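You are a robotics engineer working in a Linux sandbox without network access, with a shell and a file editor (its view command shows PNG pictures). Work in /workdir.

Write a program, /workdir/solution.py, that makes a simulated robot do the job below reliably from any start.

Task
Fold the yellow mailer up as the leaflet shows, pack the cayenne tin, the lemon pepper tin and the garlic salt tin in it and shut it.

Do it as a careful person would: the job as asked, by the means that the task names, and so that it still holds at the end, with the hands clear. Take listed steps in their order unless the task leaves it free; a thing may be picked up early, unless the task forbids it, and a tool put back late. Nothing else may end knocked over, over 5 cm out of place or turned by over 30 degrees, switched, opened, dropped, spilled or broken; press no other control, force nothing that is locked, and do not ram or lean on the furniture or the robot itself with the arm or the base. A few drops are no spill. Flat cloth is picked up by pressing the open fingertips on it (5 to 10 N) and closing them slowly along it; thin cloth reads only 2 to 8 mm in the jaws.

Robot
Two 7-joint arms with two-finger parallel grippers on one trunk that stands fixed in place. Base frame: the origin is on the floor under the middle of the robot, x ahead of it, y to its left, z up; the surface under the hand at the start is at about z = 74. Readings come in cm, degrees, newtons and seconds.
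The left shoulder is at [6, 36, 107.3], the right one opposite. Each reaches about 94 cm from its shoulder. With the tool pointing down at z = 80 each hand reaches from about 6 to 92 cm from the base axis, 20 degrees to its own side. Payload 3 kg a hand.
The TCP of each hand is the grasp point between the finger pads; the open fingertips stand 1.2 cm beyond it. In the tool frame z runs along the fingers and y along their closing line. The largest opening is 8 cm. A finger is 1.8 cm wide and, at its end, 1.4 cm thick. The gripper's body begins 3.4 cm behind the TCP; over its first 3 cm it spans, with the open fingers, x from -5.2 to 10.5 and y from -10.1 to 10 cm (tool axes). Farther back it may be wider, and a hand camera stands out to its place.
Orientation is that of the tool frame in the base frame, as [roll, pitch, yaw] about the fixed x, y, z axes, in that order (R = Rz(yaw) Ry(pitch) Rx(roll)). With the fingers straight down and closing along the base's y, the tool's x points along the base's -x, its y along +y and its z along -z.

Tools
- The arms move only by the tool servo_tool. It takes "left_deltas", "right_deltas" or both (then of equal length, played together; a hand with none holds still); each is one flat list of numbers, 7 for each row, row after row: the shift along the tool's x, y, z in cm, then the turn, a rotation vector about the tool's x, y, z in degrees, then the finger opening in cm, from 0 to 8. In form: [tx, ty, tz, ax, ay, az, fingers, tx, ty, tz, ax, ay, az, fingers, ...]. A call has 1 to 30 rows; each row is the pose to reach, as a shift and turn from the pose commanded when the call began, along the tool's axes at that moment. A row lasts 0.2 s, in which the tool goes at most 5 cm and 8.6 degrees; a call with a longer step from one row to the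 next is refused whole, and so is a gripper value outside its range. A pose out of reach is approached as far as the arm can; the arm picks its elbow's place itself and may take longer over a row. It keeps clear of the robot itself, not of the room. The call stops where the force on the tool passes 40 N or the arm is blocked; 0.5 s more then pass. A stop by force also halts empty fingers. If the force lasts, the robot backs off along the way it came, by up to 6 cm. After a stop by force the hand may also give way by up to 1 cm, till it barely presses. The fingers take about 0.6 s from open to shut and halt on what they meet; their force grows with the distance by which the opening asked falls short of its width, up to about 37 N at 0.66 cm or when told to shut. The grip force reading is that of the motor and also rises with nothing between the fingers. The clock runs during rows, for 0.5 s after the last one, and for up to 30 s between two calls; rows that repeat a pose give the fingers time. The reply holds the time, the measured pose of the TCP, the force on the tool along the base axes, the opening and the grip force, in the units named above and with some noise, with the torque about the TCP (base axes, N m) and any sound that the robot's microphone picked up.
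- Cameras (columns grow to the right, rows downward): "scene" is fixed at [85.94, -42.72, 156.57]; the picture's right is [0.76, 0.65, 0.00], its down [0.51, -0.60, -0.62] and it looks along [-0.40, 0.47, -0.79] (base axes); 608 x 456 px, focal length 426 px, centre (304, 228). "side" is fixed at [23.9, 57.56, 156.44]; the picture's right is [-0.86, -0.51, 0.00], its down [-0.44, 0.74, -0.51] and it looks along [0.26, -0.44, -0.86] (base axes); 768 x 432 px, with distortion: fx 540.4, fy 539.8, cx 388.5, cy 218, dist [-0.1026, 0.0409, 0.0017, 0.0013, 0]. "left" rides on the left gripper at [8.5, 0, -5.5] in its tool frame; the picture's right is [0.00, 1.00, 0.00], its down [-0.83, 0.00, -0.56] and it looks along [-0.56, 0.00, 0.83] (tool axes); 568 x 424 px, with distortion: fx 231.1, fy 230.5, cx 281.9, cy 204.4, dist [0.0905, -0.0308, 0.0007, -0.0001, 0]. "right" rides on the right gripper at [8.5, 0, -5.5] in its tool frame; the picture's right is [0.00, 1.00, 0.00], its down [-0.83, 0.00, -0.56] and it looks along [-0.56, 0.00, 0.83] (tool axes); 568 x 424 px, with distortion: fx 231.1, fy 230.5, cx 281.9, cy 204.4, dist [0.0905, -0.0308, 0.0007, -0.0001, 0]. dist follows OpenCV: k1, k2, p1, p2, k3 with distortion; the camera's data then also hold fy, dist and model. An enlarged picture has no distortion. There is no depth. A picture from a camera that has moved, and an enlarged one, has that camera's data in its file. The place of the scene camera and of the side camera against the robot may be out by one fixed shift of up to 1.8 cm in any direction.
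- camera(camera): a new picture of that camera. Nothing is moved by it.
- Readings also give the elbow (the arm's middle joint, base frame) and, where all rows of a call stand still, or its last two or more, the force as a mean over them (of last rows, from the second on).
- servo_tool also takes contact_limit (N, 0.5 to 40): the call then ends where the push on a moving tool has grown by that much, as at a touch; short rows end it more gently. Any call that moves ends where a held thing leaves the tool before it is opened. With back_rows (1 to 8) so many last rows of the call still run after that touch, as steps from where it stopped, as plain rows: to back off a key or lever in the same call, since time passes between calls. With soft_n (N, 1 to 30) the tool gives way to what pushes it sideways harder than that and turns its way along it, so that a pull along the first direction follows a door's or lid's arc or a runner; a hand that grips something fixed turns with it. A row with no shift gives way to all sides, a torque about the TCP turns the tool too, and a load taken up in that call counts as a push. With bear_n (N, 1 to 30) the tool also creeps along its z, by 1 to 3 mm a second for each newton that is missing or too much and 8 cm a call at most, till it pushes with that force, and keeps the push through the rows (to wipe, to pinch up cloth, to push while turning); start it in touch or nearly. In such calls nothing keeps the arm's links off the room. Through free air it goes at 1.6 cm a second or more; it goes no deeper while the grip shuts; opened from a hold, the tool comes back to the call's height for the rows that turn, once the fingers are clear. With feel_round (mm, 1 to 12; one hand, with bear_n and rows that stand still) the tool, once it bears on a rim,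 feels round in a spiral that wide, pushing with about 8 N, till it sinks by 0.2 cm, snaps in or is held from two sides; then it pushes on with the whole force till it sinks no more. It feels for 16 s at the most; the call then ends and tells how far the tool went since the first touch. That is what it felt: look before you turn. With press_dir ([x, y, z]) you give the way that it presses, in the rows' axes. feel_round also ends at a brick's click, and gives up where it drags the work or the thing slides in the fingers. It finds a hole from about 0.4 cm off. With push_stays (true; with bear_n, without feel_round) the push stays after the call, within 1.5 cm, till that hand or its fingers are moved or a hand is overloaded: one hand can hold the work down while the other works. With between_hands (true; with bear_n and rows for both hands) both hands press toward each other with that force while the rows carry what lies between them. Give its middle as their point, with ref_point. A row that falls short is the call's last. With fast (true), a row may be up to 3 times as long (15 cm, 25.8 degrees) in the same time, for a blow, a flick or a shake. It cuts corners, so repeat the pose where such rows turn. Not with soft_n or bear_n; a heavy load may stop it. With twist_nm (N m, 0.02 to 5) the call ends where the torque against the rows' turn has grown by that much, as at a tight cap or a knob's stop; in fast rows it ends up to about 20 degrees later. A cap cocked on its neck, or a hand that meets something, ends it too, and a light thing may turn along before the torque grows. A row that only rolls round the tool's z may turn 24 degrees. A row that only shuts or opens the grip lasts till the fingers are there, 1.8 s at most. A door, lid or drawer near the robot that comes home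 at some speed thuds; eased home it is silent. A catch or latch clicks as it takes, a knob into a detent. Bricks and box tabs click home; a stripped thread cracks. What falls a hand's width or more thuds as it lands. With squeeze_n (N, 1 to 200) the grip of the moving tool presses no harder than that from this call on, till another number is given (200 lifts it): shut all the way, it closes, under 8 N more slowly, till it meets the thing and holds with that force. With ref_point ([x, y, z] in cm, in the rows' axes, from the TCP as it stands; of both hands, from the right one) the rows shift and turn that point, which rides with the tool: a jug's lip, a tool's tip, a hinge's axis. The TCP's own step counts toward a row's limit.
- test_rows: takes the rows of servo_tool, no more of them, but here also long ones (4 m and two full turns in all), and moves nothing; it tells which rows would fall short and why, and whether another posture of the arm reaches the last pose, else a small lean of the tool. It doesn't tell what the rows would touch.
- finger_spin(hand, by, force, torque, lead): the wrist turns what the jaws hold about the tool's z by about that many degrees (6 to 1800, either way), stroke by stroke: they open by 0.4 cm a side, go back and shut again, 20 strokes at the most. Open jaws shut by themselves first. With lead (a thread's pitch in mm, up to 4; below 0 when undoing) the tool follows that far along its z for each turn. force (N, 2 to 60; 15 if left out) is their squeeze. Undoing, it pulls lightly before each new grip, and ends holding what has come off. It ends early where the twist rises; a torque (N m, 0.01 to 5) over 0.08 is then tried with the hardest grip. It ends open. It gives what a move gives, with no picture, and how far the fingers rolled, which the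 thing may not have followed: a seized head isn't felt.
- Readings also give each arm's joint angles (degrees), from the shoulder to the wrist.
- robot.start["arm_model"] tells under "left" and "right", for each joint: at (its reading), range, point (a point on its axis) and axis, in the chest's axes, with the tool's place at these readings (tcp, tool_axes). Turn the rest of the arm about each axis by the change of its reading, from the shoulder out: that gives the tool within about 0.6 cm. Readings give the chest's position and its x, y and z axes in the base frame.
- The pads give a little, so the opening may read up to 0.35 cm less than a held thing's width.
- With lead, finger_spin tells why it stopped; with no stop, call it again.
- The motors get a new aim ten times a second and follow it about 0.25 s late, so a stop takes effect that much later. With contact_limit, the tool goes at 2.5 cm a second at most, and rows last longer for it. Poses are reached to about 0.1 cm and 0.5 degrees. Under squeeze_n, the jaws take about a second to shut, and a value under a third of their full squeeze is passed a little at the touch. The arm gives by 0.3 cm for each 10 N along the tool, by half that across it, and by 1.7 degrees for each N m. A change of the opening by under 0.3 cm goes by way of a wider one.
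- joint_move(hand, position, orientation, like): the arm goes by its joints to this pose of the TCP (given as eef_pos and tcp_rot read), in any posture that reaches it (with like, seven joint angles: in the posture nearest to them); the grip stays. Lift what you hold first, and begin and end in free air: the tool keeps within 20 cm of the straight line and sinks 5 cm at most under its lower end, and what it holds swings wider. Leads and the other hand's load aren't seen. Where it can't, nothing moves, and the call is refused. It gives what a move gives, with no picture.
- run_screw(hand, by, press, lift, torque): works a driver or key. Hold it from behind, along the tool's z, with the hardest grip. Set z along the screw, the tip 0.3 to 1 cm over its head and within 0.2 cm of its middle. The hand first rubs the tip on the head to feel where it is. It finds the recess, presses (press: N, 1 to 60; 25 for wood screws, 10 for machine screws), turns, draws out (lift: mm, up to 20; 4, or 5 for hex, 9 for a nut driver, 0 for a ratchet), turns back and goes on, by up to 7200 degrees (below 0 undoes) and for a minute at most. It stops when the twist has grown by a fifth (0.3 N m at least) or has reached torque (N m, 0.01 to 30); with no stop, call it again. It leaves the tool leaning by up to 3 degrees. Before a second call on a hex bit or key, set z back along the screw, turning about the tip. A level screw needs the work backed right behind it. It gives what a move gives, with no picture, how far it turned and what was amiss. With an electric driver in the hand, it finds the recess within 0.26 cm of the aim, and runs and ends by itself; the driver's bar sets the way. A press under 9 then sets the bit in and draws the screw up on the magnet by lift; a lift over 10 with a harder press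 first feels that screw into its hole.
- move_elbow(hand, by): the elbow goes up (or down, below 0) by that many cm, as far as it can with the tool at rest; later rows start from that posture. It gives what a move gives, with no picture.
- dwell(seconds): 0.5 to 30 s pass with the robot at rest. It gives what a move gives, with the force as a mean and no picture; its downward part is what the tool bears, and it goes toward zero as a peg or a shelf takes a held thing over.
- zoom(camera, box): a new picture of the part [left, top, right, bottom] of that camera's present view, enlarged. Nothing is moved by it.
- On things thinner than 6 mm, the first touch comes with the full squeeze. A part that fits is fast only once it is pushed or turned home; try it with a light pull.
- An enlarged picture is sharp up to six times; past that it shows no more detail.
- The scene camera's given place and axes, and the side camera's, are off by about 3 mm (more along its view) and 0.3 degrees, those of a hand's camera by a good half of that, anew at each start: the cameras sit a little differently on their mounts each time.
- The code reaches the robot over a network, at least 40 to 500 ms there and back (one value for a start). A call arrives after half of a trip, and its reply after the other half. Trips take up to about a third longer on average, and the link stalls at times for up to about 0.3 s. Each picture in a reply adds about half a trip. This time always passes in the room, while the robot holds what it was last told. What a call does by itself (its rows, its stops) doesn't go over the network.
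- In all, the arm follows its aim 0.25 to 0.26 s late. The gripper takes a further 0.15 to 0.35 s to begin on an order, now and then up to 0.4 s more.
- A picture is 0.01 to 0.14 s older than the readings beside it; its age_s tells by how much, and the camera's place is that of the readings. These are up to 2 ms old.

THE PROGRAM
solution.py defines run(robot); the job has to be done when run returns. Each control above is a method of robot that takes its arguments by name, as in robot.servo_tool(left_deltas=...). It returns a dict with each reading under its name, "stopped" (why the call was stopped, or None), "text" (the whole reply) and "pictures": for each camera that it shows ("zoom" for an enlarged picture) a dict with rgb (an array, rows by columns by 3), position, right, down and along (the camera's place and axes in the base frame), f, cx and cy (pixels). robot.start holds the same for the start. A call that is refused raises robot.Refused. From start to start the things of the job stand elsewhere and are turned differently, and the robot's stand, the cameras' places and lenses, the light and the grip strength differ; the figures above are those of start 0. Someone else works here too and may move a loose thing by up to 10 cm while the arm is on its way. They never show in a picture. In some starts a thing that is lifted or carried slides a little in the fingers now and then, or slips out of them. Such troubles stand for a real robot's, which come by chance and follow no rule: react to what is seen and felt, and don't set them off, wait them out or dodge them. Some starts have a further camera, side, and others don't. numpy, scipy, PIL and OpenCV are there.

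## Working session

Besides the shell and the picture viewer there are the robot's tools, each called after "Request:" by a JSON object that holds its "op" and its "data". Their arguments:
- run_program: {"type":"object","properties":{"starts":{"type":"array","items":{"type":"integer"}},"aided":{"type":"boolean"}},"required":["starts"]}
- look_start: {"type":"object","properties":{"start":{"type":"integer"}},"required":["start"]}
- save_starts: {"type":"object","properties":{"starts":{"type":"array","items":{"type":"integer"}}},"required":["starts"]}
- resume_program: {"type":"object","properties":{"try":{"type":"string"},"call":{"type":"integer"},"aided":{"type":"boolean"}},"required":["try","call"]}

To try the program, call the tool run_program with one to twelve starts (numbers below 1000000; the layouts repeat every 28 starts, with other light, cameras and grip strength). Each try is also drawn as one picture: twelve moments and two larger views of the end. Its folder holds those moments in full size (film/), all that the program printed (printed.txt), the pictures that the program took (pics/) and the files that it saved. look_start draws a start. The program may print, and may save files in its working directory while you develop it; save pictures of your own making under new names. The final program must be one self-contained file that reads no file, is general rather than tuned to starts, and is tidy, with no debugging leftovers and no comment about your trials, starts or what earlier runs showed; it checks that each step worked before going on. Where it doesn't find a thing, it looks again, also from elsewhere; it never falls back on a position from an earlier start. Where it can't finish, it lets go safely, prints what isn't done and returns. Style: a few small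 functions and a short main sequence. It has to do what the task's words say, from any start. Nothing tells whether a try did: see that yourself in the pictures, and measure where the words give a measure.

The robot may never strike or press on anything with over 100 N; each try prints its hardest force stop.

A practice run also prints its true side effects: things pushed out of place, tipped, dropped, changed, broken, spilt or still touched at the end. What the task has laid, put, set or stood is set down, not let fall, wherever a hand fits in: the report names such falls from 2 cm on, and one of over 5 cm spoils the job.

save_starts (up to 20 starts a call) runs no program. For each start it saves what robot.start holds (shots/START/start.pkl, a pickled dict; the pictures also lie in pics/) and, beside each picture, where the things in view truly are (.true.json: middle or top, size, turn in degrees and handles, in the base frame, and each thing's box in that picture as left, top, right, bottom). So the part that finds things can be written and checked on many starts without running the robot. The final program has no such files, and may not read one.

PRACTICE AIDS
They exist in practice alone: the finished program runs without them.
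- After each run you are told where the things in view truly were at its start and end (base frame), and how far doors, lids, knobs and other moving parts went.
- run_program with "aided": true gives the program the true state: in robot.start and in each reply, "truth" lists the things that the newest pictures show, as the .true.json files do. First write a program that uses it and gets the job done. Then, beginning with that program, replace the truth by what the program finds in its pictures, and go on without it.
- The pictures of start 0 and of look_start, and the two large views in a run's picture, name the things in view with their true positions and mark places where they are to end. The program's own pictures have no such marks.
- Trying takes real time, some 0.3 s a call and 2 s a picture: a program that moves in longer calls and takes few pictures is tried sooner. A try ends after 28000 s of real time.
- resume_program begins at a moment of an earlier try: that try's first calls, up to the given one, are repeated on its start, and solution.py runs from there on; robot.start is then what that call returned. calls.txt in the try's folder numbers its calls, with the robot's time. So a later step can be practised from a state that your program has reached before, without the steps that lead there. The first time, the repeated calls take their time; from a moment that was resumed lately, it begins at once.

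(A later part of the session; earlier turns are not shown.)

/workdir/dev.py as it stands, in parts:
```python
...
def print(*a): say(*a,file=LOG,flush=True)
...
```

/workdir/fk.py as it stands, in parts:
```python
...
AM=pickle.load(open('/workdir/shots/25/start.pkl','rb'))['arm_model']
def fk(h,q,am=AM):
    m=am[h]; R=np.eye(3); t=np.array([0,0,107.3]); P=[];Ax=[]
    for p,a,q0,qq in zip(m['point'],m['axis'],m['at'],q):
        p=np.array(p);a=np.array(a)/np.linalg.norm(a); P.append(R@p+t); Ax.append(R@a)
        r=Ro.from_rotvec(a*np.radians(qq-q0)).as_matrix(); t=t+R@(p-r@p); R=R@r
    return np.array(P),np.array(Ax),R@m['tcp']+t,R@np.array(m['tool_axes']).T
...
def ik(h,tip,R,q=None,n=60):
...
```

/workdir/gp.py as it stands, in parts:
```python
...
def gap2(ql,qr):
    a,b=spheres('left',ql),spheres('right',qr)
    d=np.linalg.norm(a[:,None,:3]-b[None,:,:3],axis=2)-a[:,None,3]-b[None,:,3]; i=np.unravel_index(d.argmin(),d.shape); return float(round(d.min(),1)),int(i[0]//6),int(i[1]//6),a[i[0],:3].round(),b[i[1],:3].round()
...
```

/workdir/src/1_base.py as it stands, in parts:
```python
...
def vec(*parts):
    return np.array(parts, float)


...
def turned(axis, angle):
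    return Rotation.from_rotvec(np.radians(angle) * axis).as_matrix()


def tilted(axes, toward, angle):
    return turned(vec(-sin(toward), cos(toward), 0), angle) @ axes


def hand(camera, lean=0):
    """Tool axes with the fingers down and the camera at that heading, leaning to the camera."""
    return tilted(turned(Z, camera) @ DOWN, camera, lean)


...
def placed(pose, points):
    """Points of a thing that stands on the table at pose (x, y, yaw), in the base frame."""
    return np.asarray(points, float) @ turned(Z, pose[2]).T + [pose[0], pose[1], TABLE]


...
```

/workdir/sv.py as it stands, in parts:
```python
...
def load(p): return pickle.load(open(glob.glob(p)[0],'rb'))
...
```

```bash
cd /workdir && cat src/6_pack.py src/7_main.py; cat dev.py
```

```text
# ---------------------------------------------------------------- packing

def tin_edges(height):
    return flat_edges((3.9, 2.45), (-3.9, 2.45), (-3.9, -2.45), (3.9, -2.45), (3.9, 2.45), height=height)


def spot_tin(rig, site, colour):
    """The rough pose of the tin of this colour, seen from high up."""
    points = grid((site.edge + 1, 88), (-50, site.side + 20), 2)
    rig.right.go(to((*rig.right.tip[:2], max(rig.right.tip[2], 18))))
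    for place in ((44, -20, 28), (42, 2, 30), (58, -20, 28)):
        rig.right.stand_square(place)
        view = rig.right.view(colour)
        share = cv2.blur(np.maximum(view.at(placed(ROOM, points)), 0), (13, 13))
        if share.max() > 0.2:
            x, y, _ = points.reshape(-1, 3)[share.argmax()]
            return search(view, tin_edges(2), vec(x, y, 0), 2.5, 90, 0.5)
    raise Failed(f'the {colour} tin is not to be seen')


def facing_robot(tin):
    """The same tin pose, with its x axis pointing where the right hand's camera has room."""
    return vec(*tin[:2], wrap(2 * (tin[2] + 150)) / 2 - 150)


def pick_tin(rig, tin, colour):
    """Look at the tin from right above, take it by its long sides, and lift it a little."""
    arm = rig.right
    for _ in range(3):
        tin = facing_robot(tin)
        arm.go(to((-5.7, 0, 12), hand(0, -20), 7), frame=tin)
        view = arm.view(colour)
        on_board = view.for_colour('teal').at(placed(tin, grid((-5, 5.1), (-4, 4.1), 0.8))).max(0).mean() > 0.3
        floor = 0.8 * on_board
        seen = locate(view, tin_edges(floor + 1.6), tin, reach=8, turn=90, least=4)
        if seen is None:
            return False
        moved, tin = np.hypot(*(seen - tin)[:2]), facing_robot(seen)
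        if moved < 1.5:
            break
    arm.go(to((0, 0, 4.5), hand(0)), frame=tin)
    if arm.go(to((0, 0, floor + 0.7)), frame=tin, step=0.5, contact_limit=5) and 4.4 < arm.grip(0) < 5.2:
        return arm.go(to((0, 0, 4.6)), frame=tin, carrying=True) and arm.width > 4.4
    arm.grip(7)
    return False


def watch_box(rig):
    """Look at the open box from its left, out of the right hand's way."""
    rig.left.go(to((-24, -7, 19), hand(-150, 10), 8))
    return look(rig.left, BOX)


def keep_box_in_place(rig, site):
    watch_box(rig)
    if apart(rig.pose, site.lid_away(0)) > 3.5:
        fetch_box(rig, site)
        let_go(rig.right)
        watch_box(rig)


def slid_by(arm, colour):
    """How far the held tin has slid towards the camera, which sees the foot of its lid's near end."""
    tip, axes = arm.measured()
    held = vec(*tip[:2], heading(axes[:, 0]))
    seen = locate(arm.view(colour), tin_edges(tip[2] - TABLE + 0.9), held, reach=3, turn=0, least=2)
    return 0 if seen is None else np.clip((seen - held)[:2] @ axes[:2, 0] - 0.4, -1.5, 1.5)


def stow_tin(rig, slot, colour):
    """Carry the held tin low to the box, lift it over the wall and set it down in its slot."""
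    arm = rig.right
    if not arm.go(to((19, 0.4, 4.6), hand(-90)), carrying=True):
        return False
    watch_box(rig)
    v = 0.4 + slid_by(arm, colour)
    axes, tip = tilted(hand(-90), 90 + 90 * slot, 19 * abs(slot)), vec(5 * slot, v, 1.95)
    above = to((4.2 * slot, v, 9.5), axes)
    if not arm.go(to((19, v, 4.6)), to((17, v, 9.5)), above, to(tip + [-0.3 * slot, 0, 4]), carrying=True):
        return False
    arm.go(to(tip + [-0.3 * slot, 0, 2]), to(tip), step=0.5, contact_limit=6)
    arm.grip(5.4)
    arm.go(to(arm.aimed[0] + [-0.6 * slot, 0, 1.5]), above, step=1.5)
    return True


def in_box(rig, colour):
    """Look down into the box: does the tin of this colour lie in it?"""
    rig.right.go(to((2, 1, 14), hand(-90, -8), 7))
    inside = rig.right.view(colour).at(placed(rig.pose, grid((-8.5, 8.6), (-4.5, 4.6), 1.9)))
    return (inside > 0.3).sum() * 0.25 > 8


def pack_tin(rig, site, name, colour, slot):
    arm = rig.right
    for _ in range(8):
        keep_box_in_place(rig, site)
        tin = spot_tin(rig, site, colour)
        dropped_in = np.all(np.abs(seen_from(rig.pose, placed(tin, (0, 0, 0)))[:2]) < [9, 5])
        if (dropped_in or pick_tin(rig, tin, colour) and stow_tin(rig, slot, colour)) and in_box(rig, colour):
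            return
        arm.grip(7)
        arm.go(to((*arm.tip[:2], max(arm.tip[2], 14))))
    raise Failed(f'the {name} tin could not be packed')


# ---------------------------------------------------------------- shutting

def lid_point(angle, along):
    """A point on the lid's outside, with the lid `angle` up from shut."""
    return BACK_CREASE + 5.91 * ray(Y, 89) + along * ray(-Y, angle) + 0.14 * ray(-Y, angle + 90)


def hold_down(rig):
    """Bear on the right wall's outer rim with both fingers, out of the lid's way."""
    arm, axes = rig.right, hand(0, 43)
    rim = vec(9.96, -0.3, 6.2) + 0.1 * axes[:, 0]
    for _ in range(4):
        watch_box(rig)
        arm.go(to((16, -0.3, 16), axes, 6.5), to(rim + 2 * Z))
        if watch_box(rig) < 0.6:
            arm.go(to(rim + 0.4 * Z))
            arm.press(29)
            if watch_box(rig) < 0.8:
                return
        arm.go(to((16, -0.3, 16)))
    raise Failed('the box could not be held down')


def swing_lid(arm):
    """Push the lid forward from behind, then turn the hand so that it can open along the lid."""
    def behind(angle, axes, along, u=-4, gap=0):
        normal = ray(-Y, angle + 90)
        return to(lid_point(angle, along) + gap * normal + corner(axes, normal) + u * X, axes, 0)

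    axes = hand(-90, -14)
    start = behind(128, axes, 9.6, gap=1.5)[0] + Y
    arm.go(to((-20, 0, 27)), to((-8, 8, 27), axes, 0), to(start + 10 * Z), to(start))
    arm.go(*[behind(angle, axes, 9) for angle in (120, 105, 90, 70, 55, 42)], step=0.8)
    arm.go(*[behind(42, tilted(hand(camera), 90, lean), along, u) for camera, lean, along, u in (
        (-90, 30, 8.2, -4), (-90, 42, 7.4, -4), (-135, 42, 7, -3), (-180, 42, 7, -1))], step=0.8, turn=7)


def tuck_in(arm):
    """With one finger on the lid, bend the tuck flap under with the other and press the lid home."""
    def on_top(angle, along, lean, opening):
        across = ray(Y, lean)
        back = opening / 2 + 0.7 - 0.7 * np.clip((angle + lean) / 10, -1, 1)
        return to(lid_point(angle, along) - back * across - X, tilted(hand(180), -90, lean), opening)

    def astride(angle, bend, down, along):
        flap = (lid_point(angle, 9.96) - 0.14 * ray(-Y, angle + 90) + down * ray(-Y, angle - bend)
                + 0.14 * ray(-Y, angle - bend + 90))
        span = lid_point(angle, along) - flap
        return on_top(angle, along, heading(span[1:]), np.linalg.norm(span))

    arm.go(*[on_top(42, 6.5, -44, opening) for opening in (1.5, 3, 4.5, 6, 6.6)], step=0.5)
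    for place in ((42, 45, 3.8, 6.5), (42, 60, 3.7, 6.4), (42, 75, 3.6, 6.2), (41, 90, 3.4, 5.9),
                  (40, 102, 3.3, 5.6), (37, 110, 3.2, 5.2), (31, 110, 3.1, 4.6), (26, 108, 2.7, 4.5),
                  (21, 104, 2.1, 4.5), (16, 99, 1.6, 4.5)):
        arm.go(astride(*place), step=0.3, turn=4)
    for angle, along in ((14, 4.7), (6, 5), (0, 5), (-4, 5)):
        arm.go(on_top(angle, along, 0, 6.9), step=0.3)
    arm.shift(4 * Z, step=0.5)


def is_shut(rig):
    rig.left.go(to((-12, 0, 20)))
    rig.right.shift(vec(3, 0, 5), step=1)
    rig.right.go(to((24, -4, 20), hand(-60)))
    rig.dwell(3)
    watch_box(rig)
    far_corner = [[lid_point(angle, along) + u * X for along in (8.5, 9, 9.5) for u in (7.8, 8.3)]
                  for angle in range(9, 130, 4)]
    return rig.left.view().at(placed(rig.pose, far_corner)).mean(1).max() < 0.3


def shut_lid(rig, site):
    keep_box_in_place(rig, site)
    for _ in range(3):
        hold_down(rig)
        swing_lid(rig.left)
        tuck_in(rig.left)
        if is_shut(rig):
            return
    raise Failed('the lid would not stay shut')


# ---------------------------------------------------------------- the job

TINS = (('cayenne', 'red', RIGHT), ('lemon pepper', 'green', LEFT), ('garlic salt', 'blue', 0))


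def stand_clear(rig):
    """Open both hands and lift them straight up."""
    for arm in rig.arms.values():
        try:
            arm.grip(min(arm.width + 2.5, 8), squeeze_n=200)
            arm.go(to((*arm.tip[:2], max(arm.tip[2], 25))), step=2)
        except (Failed, rig.robot.Refused) as error:
            print(f'The {arm.name} hand could not be drawn back: {error}.')


def run(robot):
    rig = Rig(robot)
    undone = ['fold the mailer'] + [f'pack the {name} tin' for name, _, _ in TINS] + ['shut the lid']
    try:
        site = Site(rig)
        fold_mailer(rig, site)
        undone.pop(0)
        for tin in TINS:
            pack_tin(rig, site, *tin)
            undone.pop(0)
        shut_lid(rig, site)
        print('The mailer is folded, packed and shut.')
    except (Failed, robot.Refused) as error:
        print(f'Stopped: {error}. Not done: {", ".join(undone)}.')
        stand_clear(rig)

# ======== dev
import sys, pickle, traceback
np.set_printoptions(suppress=True,precision=2,linewidth=200)
say=print; LOG=open('log.txt','w'); JL=open('joints.txt','w')
def print(*a): say(*a,file=LOG,flush=True)
def jlog(rig,tag):
    r=rig.reply; f=lambda v:' '.join('%4d'%round(x) for x in v)
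    say('%3d %-16s L'%(N(rig),tag[:16]),f(r['left_joint angles']),' R',f(r['right_joint angles']),' E',f(r['right_elbow']),file=JL,flush=True)
SHOWN={}; VERB=set(); LAST={}; CALL0=[0]
def truth_pose(r):
    th={t['name'].replace('yellow mailer','').strip():t for t in r.get('truth') or []}
    if '' not in th: return None
    loc={'front wall':(0,-5.15),'back wall':(0,5.15),'left outer wall':(-9.82,0),'right outer wall':(9.82,0)}
    a=[(0,0)];q=[th['']['centre'][:2]]
    for n,p in loc.items():
        if n in th: a.append(p); q.append(th[n]['pivot'][:2])
    for s,sg in (('left',-1),('right',1)):
        if s+' wall top' in th and s+' outer wall' in th and abs(th[s+' outer wall']['now'])<3: a.append((15.74*sg,0)); q.append(th[s+' wall top']['pivot'][:2])
    if len(a)<2: return vec(*q[0],th['']['yaw'])
    a=np.array(a,float)@[1,1j]; q=np.array(q)@[1,1j]; e=np.sum((q-q.mean())*np.conj(a-a.mean())); e/=abs(e); o=q.mean()-e*a.mean()
    return vec(o.real,o.imag,np.degrees(np.angle(e)))
def angles(r,tol=2.5):
    o=[]
    for t in r.get('truth') or []:
        if 'now' in t:
            k=''.join(w[0] for w in t['name'].split()[2:])+('' if 'wing' not in t['name'] else 'g')
            if abs(SHOWN.get(k,0)-t['now'])>tol: o.append('%s=%d'%(k,round(t['now']))); SHOWN[k]=t['now']
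        elif t['name']=='yellow mailer' and t['tilt']>2: o.append('tilt%d'%t['tilt'])
    return ' '.join(sorted(o))
def where():
    st=[f for f in traceback.extract_stack() if f.filename==__file__ or 'solution' in f.filename]
    st=[f for f in st if f.name not in ('where','_view','_move','move','go','play','_play','shift','grip','back_out','press','run','job','_look','look','<lambda>','w','attempt','<listcomp>')]
    return (st[-1].name,st[-1].lineno) if st else ('job',0)
def N(rig): return rig.robot._n-1+CALL0[0]
def state(rig,arms):
    o=[]
    for a in arms:
        d=a.tip-a.aimed[0]
        o.append(a.name[0].upper()+str(np.round(a.tip,2))+(f' d{d}' if np.abs(d).max()>0.25 else '')+(f' F{np.round(a.force,1)}' if np.abs(a.force).max()>2 else '')+(f' g{a.width}' if abs(a.width-a.aim[2])>0.1 else ''))
    t=truth_pose(rig.reply)
    if t is not None and apart(t,LAST.get('t',t*0))>0.35: LAST['t']=t; o.append('M%s'%np.round(t,1))
    return ' '.join(o)+' '+angles(rig.reply)
play0=Rig.play
def _play(rig,rows,wary,options):
    r=play0(rig,rows,wary,options); w=where()
    extra=[l[:170] for l in rig.reply['text'].split('\n') if not l.startswith(('left_','right_','chest','time','stops so','hardest press')) and 'joints allow' not in l and l.strip()]
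    jlog(rig,w[0]); LAST['elb']=min(LAST.get('elb',(0,)),(rig.reply['right_elbow'][1],w[0]))
    if rig.reply['right_elbow'][1]<-39: extra.append('ELB%s %s'%(np.round(rig.reply['right_elbow']),np.round(rig.reply['right_joint angles']).astype(int)))
    if extra or w[0] in VERB or 'all' in VERB: print(f'[{N(rig)}] {w[0]}:{w[1]}',state(rig,rows),*extra,*([np.round(a.read('joint angles')).astype(int) for a in rows] if r[0] and 'reach' in r[0] else []))
    return r
Rig.play=_play
view0=Arm.view
def _view(arm,colour='yellow'):
    rb=arm.rig.robot
    class Spy:
        def camera(s,**k): LAST['r']=rb.camera(**k); return LAST['r']
    arm.rig.robot=Spy(); v=view0(arm,colour); arm.rig.robot=rb; r=LAST['r']
    if r.get('truth') is not None:
        pickle.dump(dict(picture=v.picture,fix=arm.fix,truth=r['truth'],tp=truth_pose(r),guess=arm.rig.pose,where=where(),hidden=v.hidden,colour=colour,tip=arm.measured()),open('v%03d_%s.pkl'%(N(arm.rig),where()[0]),'wb'))
    return v
Arm.view=_view
def err(pose,r=None):
    t=truth_pose(r or LAST['r'])
    if t is None or pose is None: return pose
    return np.r_[seen_from(t,placed(pose,(0,0,0)))[:2],wrap(pose[2]-t[2])]
look0=look; CHEAT=[False]
def _look(arm,model,*a,**k):
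    w=where(); rig=arm.rig; before=rig.pose
    if CHEAT[0]:
        v=arm.view(); p=locate(v,model,rig.pose); t=truth_pose(LAST['r'])
        if t is None: t=rig.pose
        print(f'[{N(rig)}] {w[0]} look{arm.name[0]} (cheat) err',err(p),round(refine(v,model,t)[1]),angles(LAST['r'])); rig.pose=t; return apart(t,before)
    m=look0(arm,model,*a,**k); print(f'[{N(rig)}] {w[0]} look{arm.name[0]} moved {m:.2f} err',err(rig.pose),angles(LAST['r'])); return m
look=_look
def traced(name):
    f=globals()[name]
    def w(*a,**k):
        rig=a[0] if isinstance(a[0],Rig) else a[0].rig
        try: r=f(*a,**k)
        except Failed as e: print(f'[{N(rig)}] {name} FAILED {e}',angles(rig.reply)); raise
        print(f"[{N(rig)}] {name} t={rig.reply['time']:.0f}",'' if r is None else r,angles(rig.reply),tins(rig) if 'tin' in name else ''); return r
    globals()[name]=w
def snap(rig,cam='scene',at=(0,3,3),half=22):
    c=rig.robot.camera(camera=cam)['pictures'][cam]; P=placed(rig.pose,at); x,y=View(c,np.zeros(6),'red').pixels(P); w=half*c['f']/((P-c['position'])@c['along']); H,W=c['rgb'].shape[:2]; w=min(w,W/2); h=w*H/W
    x=np.clip(x,w,W-w); y=np.clip(y,h,H-h); rig.robot.zoom(camera=cam,box=[int(x-w),int(y-h),int(x+w),int(y+h)])
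def dev_run(robot,job):
    if 'left_eef_pos' not in robot.start: robot.start=dict(robot.dwell(seconds=0.5),truth=robot.start.get('truth'))
    rig=Rig(robot)
    try: job(rig)
    except Failed as e: print('HALT',e); say('HALT',N(rig),e); snap(rig)
    say('elbow',LAST.get('elb'),'raised',LAST.get('ne'))
for n in 'slide_blank calibrate curl_lid crease_back fold_front_wall take_hold fold_ears stand_back_wall raise_side roll_hem latch_hem fold_wing fold_tuck slid_by spot_tin pick_tin stow_tin in_box hold_down swing_lid tuck_in is_shut'.split(): traced(n)
def mksite(rig):
    s=Site(rig); print('site edge',s.edge,'far %.1f side %.1f'%(s.far,s.side),'A',s.lid_left,'B',s.lid_away(0),'err',err(rig.pose,rig.reply)); return s

def tins(rig):
    o=[]; tp=truth_pose(rig.reply); tp=rig.pose if tp is None else tp
    for t in rig.reply.get('truth') or []:
        if t['name'].endswith(' tin') and np.abs(vec(*t['centre'])-LAST.get(t['name'],0)).max()>0.25:
            LAST[t['name']]=vec(*t['centre']); o.append('%s%s/%d/%d'%(t['name'][0],seen_from(tp,t['centre']).round(1),wrap(t['yaw']-tp[2]),t['tilt']))
    return ' '.join(o)
me0=Arm.mind_elbow
def _me(a):
    r=a.rig.reply; me0(a)
    if r is not a.rig.reply: LAST['ne']=LAST.get('ne',0)+1; jlog(a.rig,'RAISE')
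Arm.mind_elbow=_me
def resumed(rig,call,fixL=None,fixR=None,edge=34,far=78,side=22):
    CALL0[0]=call; t=truth_pose(rig.robot.start)
    if t is None: t=truth_pose(rig.robot.camera(camera='scene'))
    rig.pose=t
    if fixL is not None: rig.left.fix=vec(*fixL); rig.right.fix=vec(*fixR)
    s=Site.__new__(Site); s.edge,s.far,s.side=edge,far,side; return s
```

```bash
cd /workdir && cat fk.py gp.py ed.py sv.py mont.py; ls runs | tail -20; tail -30 runs/096_start40/log.txt; tail -25 runs/096_start40/joints.txt
```

```text
import numpy as np, pickle
from scipy.spatial.transform import Rotation as Ro
AM=pickle.load(open('/workdir/shots/25/start.pkl','rb'))['arm_model']
def fk(h,q,am=AM):
    m=am[h]; R=np.eye(3); t=np.array([0,0,107.3]); P=[];Ax=[]
    for p,a,q0,qq in zip(m['point'],m['axis'],m['at'],q):
        p=np.array(p);a=np.array(a)/np.linalg.norm(a); P.append(R@p+t); Ax.append(R@a)
        r=Ro.from_rotvec(a*np.radians(qq-q0)).as_matrix(); t=t+R@(p-r@p); R=R@r
    return np.array(P),np.array(Ax),R@m['tcp']+t,R@np.array(m['tool_axes']).T
A=np.array
Q0={'left':A([5.,10,2,115,0,52,6]),'right':A([15.,5,5,120,0,53,17])}
def ik(h,tip,R,q=None,n=60):
    q=(Q0[h] if q is None else q).astype(float).copy(); rg=A(AM[h]['range'])
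    tgt=A(tip)-1.2*R[:,2]
    for i in range(n):
        P,Ax,t,Rc=fk(h,q); e=np.r_[tgt-t,20*Ro.from_matrix(R@Rc.T).as_rotvec()]
        if np.abs(e).max()<0.01: break
        J=np.vstack([np.cross(Ax,t-P).T,20*Ax.T]); d=J.T@np.linalg.solve(J@J.T+4*np.eye(6),e)
        d*=min(1,0.25/np.abs(d).max()); q+=np.degrees(d); q[:6]=np.clip(q[:6],rg[:6,0],rg[:6,1])
    q[6]=(q[6]+225)%360-225
    return q,np.abs(e).max()
def spheres(h,q):
    P,Ax,t,R=fk(h,q); W=P[5]; y=Ax[5]*(-1 if h=='left' else 1); f=Ax[4]*np.sign(Ax[4]@(W-P[3])); x,yy,z=R.T; tip=t+1.2*z
    caps=[(P[3]-5*Ax[3],P[3]+5*Ax[3],6.5),(W-36*f,W-23*f,6),(W-22*f+4*y,W-5*f+8.5*y,4),(W,W+8.5*y,5.2),(W,tip-21.9*z,5),(tip-26*z,tip-14*z,4.8),
      (tip-14*z,tip-14*z+6*yy,3.2),(tip-7.6*z-7.5*yy,tip-7.6*z+7.5*yy,3),(tip-7.3*z+9*x,tip-12*z+4*x,1.9),(tip-1.2*z,tip-5*z,1.2),(tip-8*z-3.6*x,tip-8*z-3*x,1.6)]
    return A([[*(a+(b-a)*s),r] for a,b,r in caps for s in np.linspace(0,1,6)])
def gap(ql,qr):
    a,b=spheres('left',ql)[:42],spheres('right',qr)[:42]
    d=np.linalg.norm(a[:,None,:3]-b[None,:,:3],axis=2)-a[:,None,3]-b[None,:,3]; i=np.unravel_index(d.argmin(),d.shape); return float(round(d.min(),1)),int(i[0]//6),int(i[1]//6)
def check(frame,L,Rr):
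    from lib0 import rot,Z
    M=rot(Z,frame[2]); o=A([frame[0],frame[1],74.])
    (ql,el),(qr,er)=ik('left',o+M@A(L[0],float),M@L[1]),ik('right',o+M@A(Rr[0],float),M@Rr[1])
    return gap(ql,qr),float(round(el,1)),float(round(er,1)),ql.round().astype(int),qr.round().astype(int)
import sys,re,numpy as np
from fk import *
def gap2(ql,qr):
    a,b=spheres('left',ql),spheres('right',qr)
    d=np.linalg.norm(a[:,None,:3]-b[None,:,:3],axis=2)-a[:,None,3]-b[None,:,3]; i=np.unravel_index(d.argmin(),d.shape); return float(round(d.min(),1)),int(i[0]//6),int(i[1]//6),a[i[0],:3].round(),b[i[1],:3].round()
def rows(run):
    for l in open(f'runs/{run}/joints.txt'):
        p=l.split(); i=p.index('L'); yield int(p[0]),p[1],np.array(p[i+1:i+8],float),np.array(p[i+9:i+16],float)
if __name__=='__main__':
    thr=float(sys.argv[1])
    for run in sys.argv[2:]:
        print(run); best={}
        for n,f,ql,qr in rows(run):
            g=gap2(ql,qr)
            if g[0]<thr and g[0]<best.get(f,(99,))[0]: best[f]=(*g,n,ql.astype(int),qr.astype(int))
        for f,g in best.items(): print(' ',f,*g)
def sub(f,*pairs):
    f=f if f.endswith('dev.py') else 'src/'+f; s=open(f).read()
    for a,b in zip(pairs[::2],pairs[1::2]):
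        assert s.count(a)==1,(f,a,s.count(a)); s=s.replace(a,b)
    open(f,'w').write(s)
def cut(f,start,end,new):
    f='src/'+f; s=open(f).read(); a=s.index(start); b=s.index(end,a) if end else len(s); open(f,'w').write(s[:a]+new+s[b:])
import glob,sys,pickle
for f in sorted(glob.glob('src/[0-9]*.py')): exec(open(f).read())
np.set_printoptions(precision=2,suppress=True,linewidth=170)
def draw(d,model,pose=None,sc=1.4,colour='yellow'):
    V=View(d['picture'],d['fix'],colour); im=cv2.resize(d['picture']['rgb'][:,:,::-1],None,fx=sc,fy=sc,interpolation=cv2.INTER_CUBIC); pose=d['tp'] if pose is None else pose
    for p in V.pixels(placed(pose,model[:,0])): cv2.circle(im,tuple(((p+0.5)*sc).astype(int).tolist()),1,(0,0,255),-1)
    for p in match(V,model,pose,0.4)[1]: cv2.circle(im,tuple(((p+0.5)*sc).astype(int).tolist()),1,(255,0,0),-1)
    return im
def grid(ims,cols=2,out='pics/a.jpg'):
    ims=list(ims)+[ims[0]*0]*(-len(ims)%cols); cv2.imwrite(out,np.vstack([np.hstack(ims[i:i+cols]) for i in range(0,len(ims),cols)]))
def load(p): return pickle.load(open(glob.glob(p)[0],'rb'))
if __name__=='__main__':
    r=sys.argv[1]; grid([draw(load(f'runs/{r}*/v{a.split(":")[0]}*.pkl'),globals()[a.split(':')[1]]) for a in sys.argv[2:]])
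import sys
from PIL import Image, ImageDraw
out=sys.argv[1]; cols=int(sys.argv[2]); sc=float(sys.argv[3]); fs=sys.argv[4:]
ims=[Image.open(f).convert('RGB') for f in fs]
w=int(max(i.size[0] for i in ims)*sc); h=int(max(i.size[1] for i in ims)*sc)
rows=(len(ims)+cols-1)//cols
im=Image.new('RGB',(w*cols,h*rows))
for j,i in enumerate(ims):
    i=i.resize((int(i.size[0]*sc),int(i.size[1]*sc)),Image.LANCZOS)
    ImageDraw.Draw(i).text((3,3),fs[j].split('/')[-1],fill=(255,0,255))
    im.paste(i,((j%cols)*w,(j//cols)*h))
im.save(out,quality=90)
093_start40
093_start41
093_start47
093_start50
093_start53
093_start55
094_start41
095_start40
096_start28
096_start40
096_start47
096_start53
096_start55
096_start57
096_start59
096_start60
096_start62
096_start66
096_start69
096_start74
[281] slid_by t=569 0.07471728555719848  
[284] stow_tin:1065 R[0.07 0.55 2.7 ] g4.82 M[ 50.3  21.8 -89.7]  stopped in row 8 (right hand): the force on the tool changed by as much as was asked; the commanded pose now lies on the row's line, as far along as the tool got
[286] stow_tin t=579 True  g[0.  0.4 1.9]/90/20
[288] in_box t=581 True  
[290] watch_box lookl moved 0.08 err [ 0.11 -0.06 -0.11] 
[292] watch_box lookl moved 0.05 err [ 0.14 -0.06 -0.2 ] 
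[299] watch_box lookl moved 0.05 err [ 0.17 -0.07 -0.12] 
[303] watch_box lookl moved 0.04 err [ 0.13 -0.06 -0.12] 
[303] hold_down t=597   
[306] swing_lid t=612  bw=91 l=46 lwt=86 
[322] tuck_in t=636  fw=83 l=60 tf=41 
[330] watch_box lookl moved 1.17 err [ 0.1  -0.13 -0.44] 
[331] is_shut t=648 False  
[333] watch_box lookl moved 0.06 err [ 0.09 -0.07 -0.39] 
[338] watch_box lookl moved 0.10 err [ 0.15 -0.1  -0.41] l=50
[342] watch_box lookl moved 0.02 err [ 0.17 -0.08 -0.43] 
[342] hold_down t=662   
[345] swing_lid t=676   
[361] tuck_in t=700  l=61 
[369] watch_box lookl moved 0.93 err [ 0.16 -0.13 -0.55] 
[370] is_shut t=713 False  
[372] watch_box lookl moved 0.05 err [ 0.14 -0.09 -0.58] 
[377] watch_box lookl moved 0.01 err [ 0.12 -0.09 -0.4 ] l=51
[381] watch_box lookl moved 0.05 err [ 0.16 -0.06 -0.73] 
[381] hold_down t=726   
[384] swing_lid t=741   
[400] tuck_in t=765  l=61 riw=92 
[408] watch_box lookl moved 0.73 err [ 0.14 -0.1  -0.26] 
[409] is_shut t=779 False  
HALT the lid would not stay shut
379 hold_down        L   19  -17  -41  156   -2   36  -81  R   43   37    3  110   94   27 -129  E   25  -18  127
380 watch_box        L   19  -17  -41  156   -2   36  -81  R   43   37    3  110   94   27 -129  E   25  -18  127
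382 swing_lid        L   26   33  -20  102   14   62   -2  R   43   37    3  110   94   27 -129  E   25  -18  127
383 swing_lid        L   32   12  -21  136    8   48    2  R   43   37    3  110   94   27 -129  E   24  -18  127
384 swing_lid        L   15   30   -3  109    8   83  -84  R   43   37    3  110   94   27 -129  E   24  -18  127
385 tuck_in          L   15   25   -3  113    8   85  -84  R   43   37    3  110   94   27 -129  E   25  -18  127
386 tuck_in          L   17   11   -2  136    6   51  -82  R   43   37    3  110   94   27 -129  E   25  -18  127
387 tuck_in          L   17    9   -2  141    5   42  -81  R   43   37    3  110   94   27 -129  E   25  -18  127
388 tuck_in          L   18    8   -2  145    3   33  -79  R   43   37    3  110   94   27 -129  E   25  -18  127
389 tuck_in          L   18    8   -2  147    2   26  -78  R   43   38    3  110   95   27 -130  E   25  -18  127
390 tuck_in          L   19    8   -3  148    0   22  -76  R   43   38    3  110   95   27 -130  E   25  -18  127
391 tuck_in          L   19    9   -3  149    0   20  -76  R   43   38    3  110   95   27 -130  E   25  -18  127
392 tuck_in          L   19   10   -3  149   -1   17  -75  R   43   38    3  110   96   26 -131  E   25  -18  127
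393 tuck_in          L   19   11   -3  149   -1   16  -75  R   43   38    3  110   96   26 -131  E   25  -18  127
394 tuck_in          L   18   12   -2  149    0   18  -76  R   43   38    3  110   96   26 -131  E   25  -18  128
395 tuck_in          L   18   12   -2  149    0   17  -76  R   43   38    3  110   96   26 -132  E   25  -18  128
396 tuck_in          L   18   11   -2  149    1   20  -77  R   43   38    3  110   96   26 -132  E   25  -18  128
397 tuck_in          L   18   12   -2  150    1   18  -76  R   43   38    3  110   96   26 -132  E   25  -18  127
398 tuck_in          L   18   12   -2  151    0   16  -76  R   43   38    3  110   96   26 -132  E   25  -18  127
399 tuck_in          L   18   12   -2  151    0   16  -76  R   43   38    3  110   96   26 -132  E   25  -18  127
400 tuck_in          L   18    6   -2  151    0   23  -76  R   43   38    3  110   96   26 -132  E   25  -18  127
401 is_shut          L   10   -5   -8  144   -1   41  -90  R   43   38    3  110   96   26 -132  E   25  -18  127
402 is_shut          L   10   -5   -8  144   -1   41  -90  R   42   30    2  117   91   27 -127  E   23  -20  131
405 is_shut          L   10   -5   -8  144   -1   41  -90  R   70    8  -29  130    5   43   10  E   13  -27  138
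407 watch_box        L    4  -14  -24  155    7   36  -87  R   70    8  -29  130    5   44   10  E   13  -26  138
```

```bash
cd /workdir && cat > t1.py <<'E'
from sv import *
import fk as K
from gp import gap2
print(np.array(K.AM['right']['range']))
pose=vec(50,22,-90)
def ikb(h,tip,axes,q=None): return K.ik(h,placed(pose,tip),turned(Z,pose[2])@axes,q=None if q is None else np.array(q,float),n=200)
# follow path from hand(180) at (24,-.3,22)
q=np.array([40,-15,0,145,0,55,40.])
for start in ([40,-15,0,145,0,55,40.],):
  q=np.array(start)
  for cam in np.linspace(-90,-180,6):
    q,e=ikb('right',(20,-0.3,20),hand(cam),q)
  print(q.round(),e)
  for lean in np.linspace(0,-82,10):
    q,e=ikb('right',(20-10.5*lean/-82,-0.3,20-12.9*lean/-82),hand(180,lean),q)
    P=K.fk('right',q)[0]
    print(round(lean),q.round(),round(e,2),P[3].round(),P[5].round())
  for ql in ([18,12,-2,151,0,16,-76],[15,30,-3,109,8,83,-84],[26,33,-20,102,14,62,-2],[17,11,-2,136,6,51,-82]):
    print(gap2(np.array(ql,float),q))
E
python3 t1.py
```

```text
[[-164.  164.]
 [ -99.   99.]
 [-164.  164.]
 [   6.  174.]
 [-164.  164.]
 [ -33.  179.]
 [-209.  119.]]
[ 50.  14.  -9. 120.   3.  47. 129.] 0.0004221252641710828
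0 [ 50.  14.  -9. 120.   3.  47. 129.] 0.0 [ 17. -25. 136.] [ 43.  -4. 116.]
-9 [ 47.  14.  -6. 123.  14.  38. 120.] 0.0 [ 17. -25. 136.] [ 42.  -5. 113.]
-18 [ 43.  15.  -1. 125.  29.  30. 107.] 0.0 [ 18. -25. 136.] [ 41.  -5. 111.]
-27 [ 37.  18.   6. 126.  47.  25.  90.] 0.0 [ 19. -25. 135.] [ 41.  -5. 109.]
-36 [ 30.  21.  13. 124.  67.  24.  71.] 0.01 [ 21. -25. 134.] [ 41.  -4. 108.]
-46 [ 24.  25.  18. 122.  84.  27.  53.] 0.0 [ 23. -25. 133.] [ 43.  -4. 106.]
-55 [ 20.  29.  20. 120.  97.  32.  38.] 0.01 [ 26. -26. 131.] [ 44.  -5. 104.]
-64 [ 17.  34.  21. 119. 105.  40.  27.] 0.0 [ 28. -26. 129.] [ 46.  -6. 101.]
-73 [ 15.  39.  22. 117. 109.  49.  20.] 0.01 [ 30. -26. 127.] [47. -7. 97.]
-82 [ 13.  46.  23. 114. 111.  58.  14.] 0.01 [ 33. -27. 124.] [48. -8. 93.]
(9.3, 10, 9, array([47., 21., 88.]), array([50., 11., 81.]))
(11.0, 9, 9, array([52., 24., 86.]), array([50., 11., 81.]))
(14.8, 7, 7, array([67., 19., 94.]), array([57.,  5., 82.]))
(10.2, 10, 8, array([50., 20., 93.]), array([50.,  7., 91.]))
```

```bash
cd /workdir && cat > t1.py <<'E'
from sv import *
import fk as K
from gp import gap2
for pose in (vec(50,22,-90),vec(44,24,-90),vec(53,20,-95)):
  def ikb(h,tip,axes,q=None): return K.ik(h,placed(pose,tip),turned(Z,pose[2])@axes,q=None if q is None else np.array(q,float),n=200)
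  q=np.array([40,-15,0,145,0,55,40.])
  for s in np.linspace(0,1,7):
    q,e=ikb('right',(18-3*s,-0.3,18-6*s),tilted(hand(-90-90*s),0,82*s),q)
    P=K.fk('right',q)[0]
    print(round(s,2),q.round(),round(e,2),P[3].round(),P[5].round())
  q,e=ikb('right',(9.5,-0.3,7.1),hand(180,-82),q); print(q.round(),e)
print(np.abs(tilted(hand(180),0,82)-hand(180,-82)).max())
E
python3 t1.py; grep -h "fold_wing" runs/096_start*/log.txt | head -30
```

```text
0.0 [ 41.  17.   1. 117.  -1.  45.  43.] 0.0 [ 19. -24. 135.] [ 43.  -2. 114.]
0.17 [ 37.  16.   5. 124.  17.  32.  42.] 0.0 [ 19. -25. 135.] [ 42.  -5. 111.]
0.33 [ 29.  17.  13. 127.  44.  24.  32.] 0.0 [ 20. -26. 135.] [ 41.  -5. 109.]
0.5 [ 20.  20.  21. 126.  73.  25.  18.] 0.0 [ 22. -27. 134.] [ 42.  -6. 108.]
0.67 [ 14.  23.  24. 125.  93.  34.  11.] 0.0 [ 24. -28. 133.] [ 44.  -8. 106.]
0.83 [  9.  28.  25. 125. 103.  47.  11.] 0.0 [ 27. -29. 132.] [ 46. -11. 102.]
1.0 [  4.  36.  26. 124. 107.  60.  17.] 0.01 [ 30. -31. 128.] [ 47. -14.  97.]
[ 10.  47.  26. 114. 110.  56.  13.] 0.00715777789920935
0.0 [ 44.  13.   4. 123.  -1.  43.  49.] 0.0 [ 17. -25. 136.] [ 38.  -1. 114.]
0.17 [ 40.  12.   7. 130.  16.  29.  48.] 0.0 [ 16. -26. 137.] [ 36.  -3. 111.]
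0.33 [ 33.  13.  16. 133.  48.  20.  34.] 0.01 [ 17. -26. 136.] [ 35.  -4. 109.]
0.5 [ 24.  16.  24. 131.  83.  21.  14.] 0.01 [ 19. -26. 136.] [ 36.  -3. 108.]
0.67 [ 19.  19.  25. 131. 104.  32.   5.] 0.0 [ 21. -27. 135.] [ 39.  -6. 107.]
0.83 [ 14.  24.  26. 132. 113.  46.   6.] 0.0 [ 24. -28. 133.] [ 41.  -9. 103.]
1.0 [  9.  32.  26. 131. 115.  61.  11.] 0.01 [ 28. -29. 130.] [ 42. -11.  98.]
[ 14.  44.  26. 120. 118.  57.   7.] 0.006666017016357273
0.0 [ 40.  17.   0. 118.  -0.  45.  45.] 0.0 [ 19. -25. 135.] [ 44.  -4. 114.]
0.17 [ 36.  16.   4. 125.  17.  31.  45.] 0.0 [ 19. -26. 135.] [ 43.  -6. 111.]
0.33 [ 28.  17.  12. 128.  45.  23.  34.] 0.0 [ 20. -27. 135.] [ 42.  -7. 109.]
0.5 [ 19.  19.  21. 127.  76.  23.  18.] 0.0 [ 22. -28. 135.] [ 42.  -7. 108.]
0.67 [ 12.  23.  24. 126.  97.  32.   9.] 0.0 [ 24. -29. 134.] [ 45.  -9. 106.]
0.83 [  7.  28.  25. 126. 108.  46.  10.] 0.0 [ 27. -30. 132.] [ 46. -12. 103.]
1.0 [  2.  35.  26. 125. 111.  60.  15.] 0.0 [ 30. -31. 129.] [ 47. -15.  97.]
[  8.  46.  26. 115. 114.  56.  11.] 0.0074119856182619515
1.2127286206821952e-16
```

View /workdir/start0/pics/000_side.png

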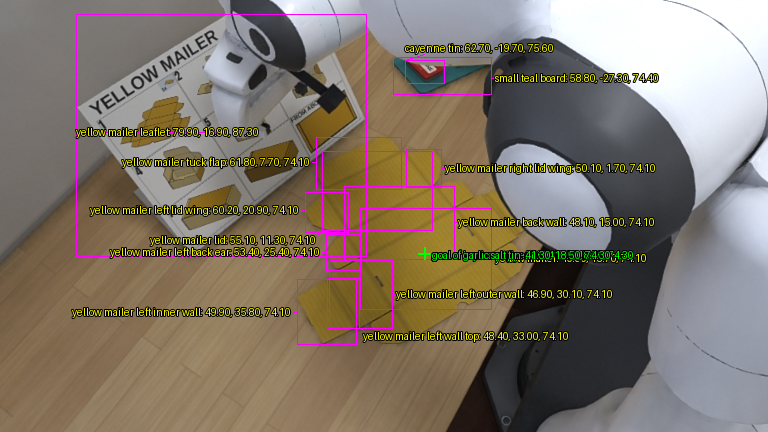

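```bash
cd /workdir && grep -h "stow_tin t=" runs/096_start*/log.txt | cut -c1-150; ls runs/096_start28 runs/096_start28/pics | tail -20
```

```text
[237] stow_tin t=557 True  c[5.2 0.4 1.1]/-90/0
[261] stow_tin t=596 True liw=92 l[-5.1  0.4  1.1]/-90/0
[285] stow_tin t=633 True  l[-5.5  0.4  1.1]/-89/0 g[0.1 0.4 1.1]/-89/0
[236] stow_tin t=511 True  c[4.9 0.1 1.1]/90/0
[261] stow_tin t=547 True  l[-5.   0.6  1.1]/90/0
[286] stow_tin t=579 True  g[0.  0.4 1.9]/90/20
[232] stow_tin t=525 True  c[5.4 0.3 1.1]/89/0
[255] stow_tin t=558 True lwt=86 c[5.6 0.4 1.1]/90/0 l[-5.1  0.3  1.1]/90/0
[305] stow_tin t=625 True  g[0.1 0.5 1.1]/90/0
[246] stow_tin t=533 True rwt=88 c[5.  0.3 1.1]/90/0
[270] stow_tin t=566 True lwt=86 c[5.1 0.4 1.1]/90/0 l[-5.1  0.5  1.1]/91/0
[293] stow_tin t=597 True  g[0.2 0.3 1.1]/89/0
[278] stow_tin t=596 True  c[5.3 0.3 1.1]/90/0
[307] stow_tin t=635 True  c[5.2 0.4 1.1]/91/0 l[-5.1  0.5  1.1]/91/0
[333] stow_tin t=668 True  g[-0.1  0.5  1.1]/89/0
[228] stow_tin t=504 True  c[5.1 0.5 1.1]/-92/0
[251] stow_tin t=534 True  c[5.2 0.6 1.1]/-92/0 l[-5.1  0.3  1.1]/-89/0
[275] stow_tin t=564 True  l[-5.4  0.3  1.1]/-89/0 g[0.  0.6 1.1]/-90/0
[229] stow_tin t=526 True  c[5.2 0.3 1.1]/-91/0
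[252] stow_tin t=558 True  l[-5.1  0.2  1.1]/-90/0
[275] stow_tin t=589 True  g[-0.   0.2  1.1]/-90/0
[241] stow_tin t=546 True  c[5.3 0.4 1.1]/88/0
[264] stow_tin t=575 True  c[5.3 0.5 1.1]/88/0 l[-5.2  0.5  1.1]/89/0
[286] stow_tin t=603 True  l[-5.6  0.5  1.1]/89/0 g[-0.1  0.4  1.1]/90/0
325_right.json
325_right.png
333_right.json
333_right.png
335_left.json
335_left.png
337_left.json
337_left.png
345_left.json
345_left.png
349_left.json
349_left.png
378_left.json
378_left.png
379_left.json
379_left.png
380_scene.json
380_scene.png
381_zoom.json
381_zoom.png
```

```bash
cd /workdir && ls shots/6 shots/6/pics; cat > t2.py <<'E'
import json,glob,numpy as np
for s in range(28):
    th={}
    for f in glob.glob(f'shots/{s}/pics/*.true.json'):
        d=json.load(open(f)); d=d if isinstance(d,list) else d.get('things',d)
        for t in d: th[t['name']]=t
    o=[]
    for n,t in th.items():
        if 'mailer' in n: continue
        c=np.array(t['centre'][:2]); r=c-[6,-36]
        o.append('%s(%d,%d y%d d%d)'%(n[:7],*c,t['yaw'],np.hypot(*r)))
    print(s,*sorted(o))
print([ (n,t.get('size')) for n,t in th.items() if 'mailer' not in n])
E
python3 t2.py
```

```text
shots/6:
pics
start.pkl

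shots/6/pics:
000_left.json
000_left.png
000_left.true.json
000_right.json
000_right.png
000_right.true.json
000_scene.json
000_scene.png
000_scene.true.json
000_side.json
000_side.png
000_side.true.json
0 cayenne(62,-19 y156 d58) garlic (54,-34 y157 d48) lemon p(58,-27 y151 d53) small t(58,-27 y153 d53)
1 cayenne(75,-13 y105 d72) garlic (58,-17 y106 d55) lemon p(66,-15 y100 d64) small t(66,-15 y102 d64)
2 cayenne(67,-23 y36 d62) garlic (58,-9 y37 d58) lemon p(63,-16 y31 d60) small t(63,-16 y33 d60)
3 cayenne(50,-16 y-153 d48) garlic (57,-32 y-152 d51) lemon p(54,-24 y-158 d49) small t(54,-24 y-156 d49)
4 cayenne(49,-13 y179 d48) garlic (48,-30 y180 d42) lemon p(48,-22 y174 d44)
5 cayenne(39,-8 y-139 d42) garlic (49,-22 y-138 d45) lemon p(44,-15 y-144 d43) small t(44,-15 y-142 d43)
6 cayenne(86,-9 y148 d85) garlic (76,-23 y149 d72) lemon p(81,-16 y143 d78)
7 cayenne(73,-22 y61 d68) garlic (59,-13 y62 d57) lemon p(66,-17 y56 d62) small t(66,-17 y58 d62)
8 cayenne(47,-27 y11 d42) garlic (45,-10 y12 d46) lemon p(46,-19 y6 d43)
9 cayenne(57,-26 y40 d52) garlic (47,-12 y41 d47) lemon p(52,-19 y35 d49) small t(52,-19 y37 d49)
10 cayenne(71,-7 y161 d71) garlic (64,-23 y162 d59) lemon p(67,-15 y156 d65) small t(67,-15 y158 d65)
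11 cayenne(66,-32 y1 d60) garlic (67,-15 y2 d64) lemon p(66,-24 y-4 d61) small t(66,-24 y-2 d61)
12 cayenne(80,-22 y90 d75) garlic (63,-21 y91 d59) lemon p(72,-21 y85 d67) small t(72,-21 y87 d67)
13 cayenne(48,-11 y-169 d48) garlic (50,-28 y-168 d45) lemon p(49,-20 y-174 d46) small t(49,-20 y-172 d46)
14 cayenne(47,-18 y-105 d44) garlic (63,-24 y-104 d58) lemon p(55,-21 y-110 d51)
15 cayenne(49,-32 y12 d43) garlic (46,-16 y13 d45) lemon p(48,-24 y7 d43) small t(48,-24 y9 d43)
16 cayenne(54,-9 y-175 d54) garlic (54,-26 y-174 d49) lemon p(54,-18 y180 d51) small t(54,-18 y-178 d51)
17 cayenne(81,-23 y83 d76) garlic (65,-20 y84 d60) lemon p(73,-22 y78 d68)
18 cayenne(51,-36 y-3 d45) garlic (52,-19 y-2 d49) lemon p(52,-28 y-8 d46) small t(52,-28 y-6 d46)
19 cayenne(70,-13 y100 d68) garlic (53,-15 y101 d52) lemon p(62,-14 y95 d60) small t(62,-14 y97 d60)
20 cayenne(54,-14 y-122 d52) garlic (68,-23 y-121 d63) lemon p(61,-18 y-127 d57) small t(61,-18 y-125 d57)
21 cayenne(63,-25 y61 d58) garlic (49,-16 y62 d47) lemon p(56,-20 y56 d52) small t(56,-20 y58 d52)
22 cayenne(53,-16 y-90 d51) garlic (70,-17 y-89 d67) lemon p(62,-16 y-95 d59) small t(62,-16 y-93 d59)
23 cayenne(61,-11 y-144 d60) garlic (71,-26 y-143 d65) lemon p(66,-19 y-149 d62) small t(66,-19 y-147 d62)
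24 cayenne(56,-25 y17 d51) garlic (52,-8 y18 d53) lemon p(54,-16 y12 d52) small t(54,-16 y14 d52)
25 cayenne(61,-24 y12 d56) garlic (58,-7 y13 d59) lemon p(59,-16 y7 d57) small t(59,-16 y9 d57)
26 cayenne(61,-13 y88 d59) garlic (44,-12 y89 d45) lemon p(53,-13 y83 d52) small t(53,-13 y85 d52)
27 cayenne(67,-27 y14 d61) garlic (63,-10 y15 d63) lemon p(65,-19 y9 d61) small t(65,-19 y11 d61)
[('cayenne tin', [7.8, 4.9, 1.6]), ('lemon pepper tin', [7.8, 4.9, 1.6]), ('garlic salt tin', [7.8, 4.9, 1.6]), ('small teal board', [12.0, 26.0, 0.8])]
```

```bash
cd /workdir && grep -h "short by" runs/096_start*/log.txt | cut -c1-420; tail -12 runs/096_start47/printed.txt | cut -c1-300; grep -h "wg=" runs/096_start*/log.txt | cut -c1-120 | head -30; head -3 runs/096_start69/log.txt; grep -n "fold_front" runs/096_start69/log.txt | cut -c1-200
```

```text
[214] pick_tin:1015 R[36.93 29.64 17.25] M[ 50.3  22.2 -89.9]  right hand out of reach, approached as far as the arm can: row 1 (row 1: the arm is stretched; short by 1.7 cm and 2.0 degrees) [15 70 -5 28 14 92 33]
[211] pick_tin:1015 R[30.6  24.59 12.92] M[ 50.3  22.1 -90.1]  right hand out of reach, approached as far as the arm can: row 4 (row 4: the arm is stretched; short by 1.7 cm and 1.0 degrees) [18 73  1 27  8 97 29]
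[101] fold_front_wall:791 R[ 6.5  -4.66  3.69] F[1.2 1.4 2.4] g0.28 M[ 50.5  23.2 -12.9] bw=71 fw=97 rbe=-6 right hand out of reach, approached as far as the arm can: row 23 (row 23: the arm is stretched; short by 0.3 cm and 0.0 degrees) [  39   82   13   26    3   92 -123]
    ~~~~~~~~~~~~~~~~~~~~~~^^^^^^^
  File "solution.py", line 226, in stand_square
    self.rig.reply = self.rig.robot.joint_move(hand=self.name, position=place.tolist(), orientation=[180, 0, 180],
                     ~~~~~~~~~~~~~~~~~~~~~~~~~^^^^^^^^^^^^^^^^^^^^^^^^^^^^^^^^^^^^^^^^^^^^^^^^^^^^^^^^^^^^^^^^^^^^
                                               like=[toward, -15, 0, 145, 0, 55, toward])
                                               ^^^^^^^^^^^^^^^^^^^^^^^^^^^^^^^^^^^^^^^^^^
           ~~~~~~~~~~~~^^
Refused: it found no way there; nothing moved
[173] latch_hem t=430  rlwg=69 
[196] take_hold t=481  l=-31 rlwg=96 
[213] fold_tuck t=518  fw=85 llwg=94 tf=48 
[165] latch_hem t=381  rlwg=68 
[188] take_hold t=428  l=-33 rlwg=96 
[211] fold_tuck t=474  fw=86 llwg=98 tf=47 
[158] latch_hem t=382  rlwg=68 
[181] take_hold t=431  l=-33 rlwg=95 
[204] fold_tuck t=478  fw=86 llwg=99 tf=47 
[169] latch_hem t=402  rlwg=70 
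[191] take_hold t=451  l=-31 rlwg=99 rwt=89 
[208] fold_tuck t=488  fw=86 llwg=94 tf=47 
[177] latch_hem t=407  rlwg=69 
[199] take_hold t=451  l=-33 rlwg=95 
[222] fold_tuck t=498  fw=85 llwg=98 tf=47 
[159] fold_side lookr moved 0.25 err [-0.01 -0.04 -0.27] rlwg=68
[214] take_hold t=489  l=-32 rlwg=96 
[237] fold_tuck t=535  fw=86 llwg=95 tf=47 
[160] latch_hem t=374  rlwg=69 
[182] take_hold t=420  l=-32 rlwg=95 
[205] fold_tuck t=470  llwg=99 rwt=89 tf=49 
[161] latch_hem t=391  rlwg=69 
[184] take_hold t=441  l=-32 rlwg=96 
[207] fold_tuck t=490  fw=85 llwg=98 tf=47 
[155] latch_hem t=374  rlwg=68 
[178] take_hold t=424  l=-32 rlwg=95 
[201] fold_tuck t=473  fw=84 llwg=99 tf=47 
[156] latch_hem t=380  rlwg=67 
[179] take_hold t=429  l=-32 rlwg=96 
[202] fold_tuck t=477  fw=86 llwg=99 tf=47 
site edge 34.0 far 76.6 side 22.0 A [ 50.  22. -18.] B [ 50.  22. -90.] err [0.24 0.   0.12]
[11] slide_blank t=33   
[20] slide_blank:577 L[16.45 16.92  0.31] F[-0.3 -0.7  2.1] R[-16.64  -2.91   0.17] M[50.2 22.9 -4.7]  stopped in row 21 (left hand): the force on the tool changed by as much as was asked; the commanded pose now lies on the row's line, as far along as the tool got
14:[88] fold_front_wall lookr moved 0.31 err [-0.03 -0.   -0.1 ] 
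15:[90] fold_front_wall lookr moved 0.01 err [-0.02 -0.   -0.12] 
16:[101] fold_front_wall:791 R[ 6.5  -4.66  3.69] F[1.2 1.4 2.4] g0.28 M[ 50.5  23.2 -12.9] bw=71 fw=97 rbe=-6 right hand out of reach, approached as far as the arm can: row 23 (row 23: the arm is str
17:[101] fold_front_wall FAILED a move was stopped: out of reach 
```

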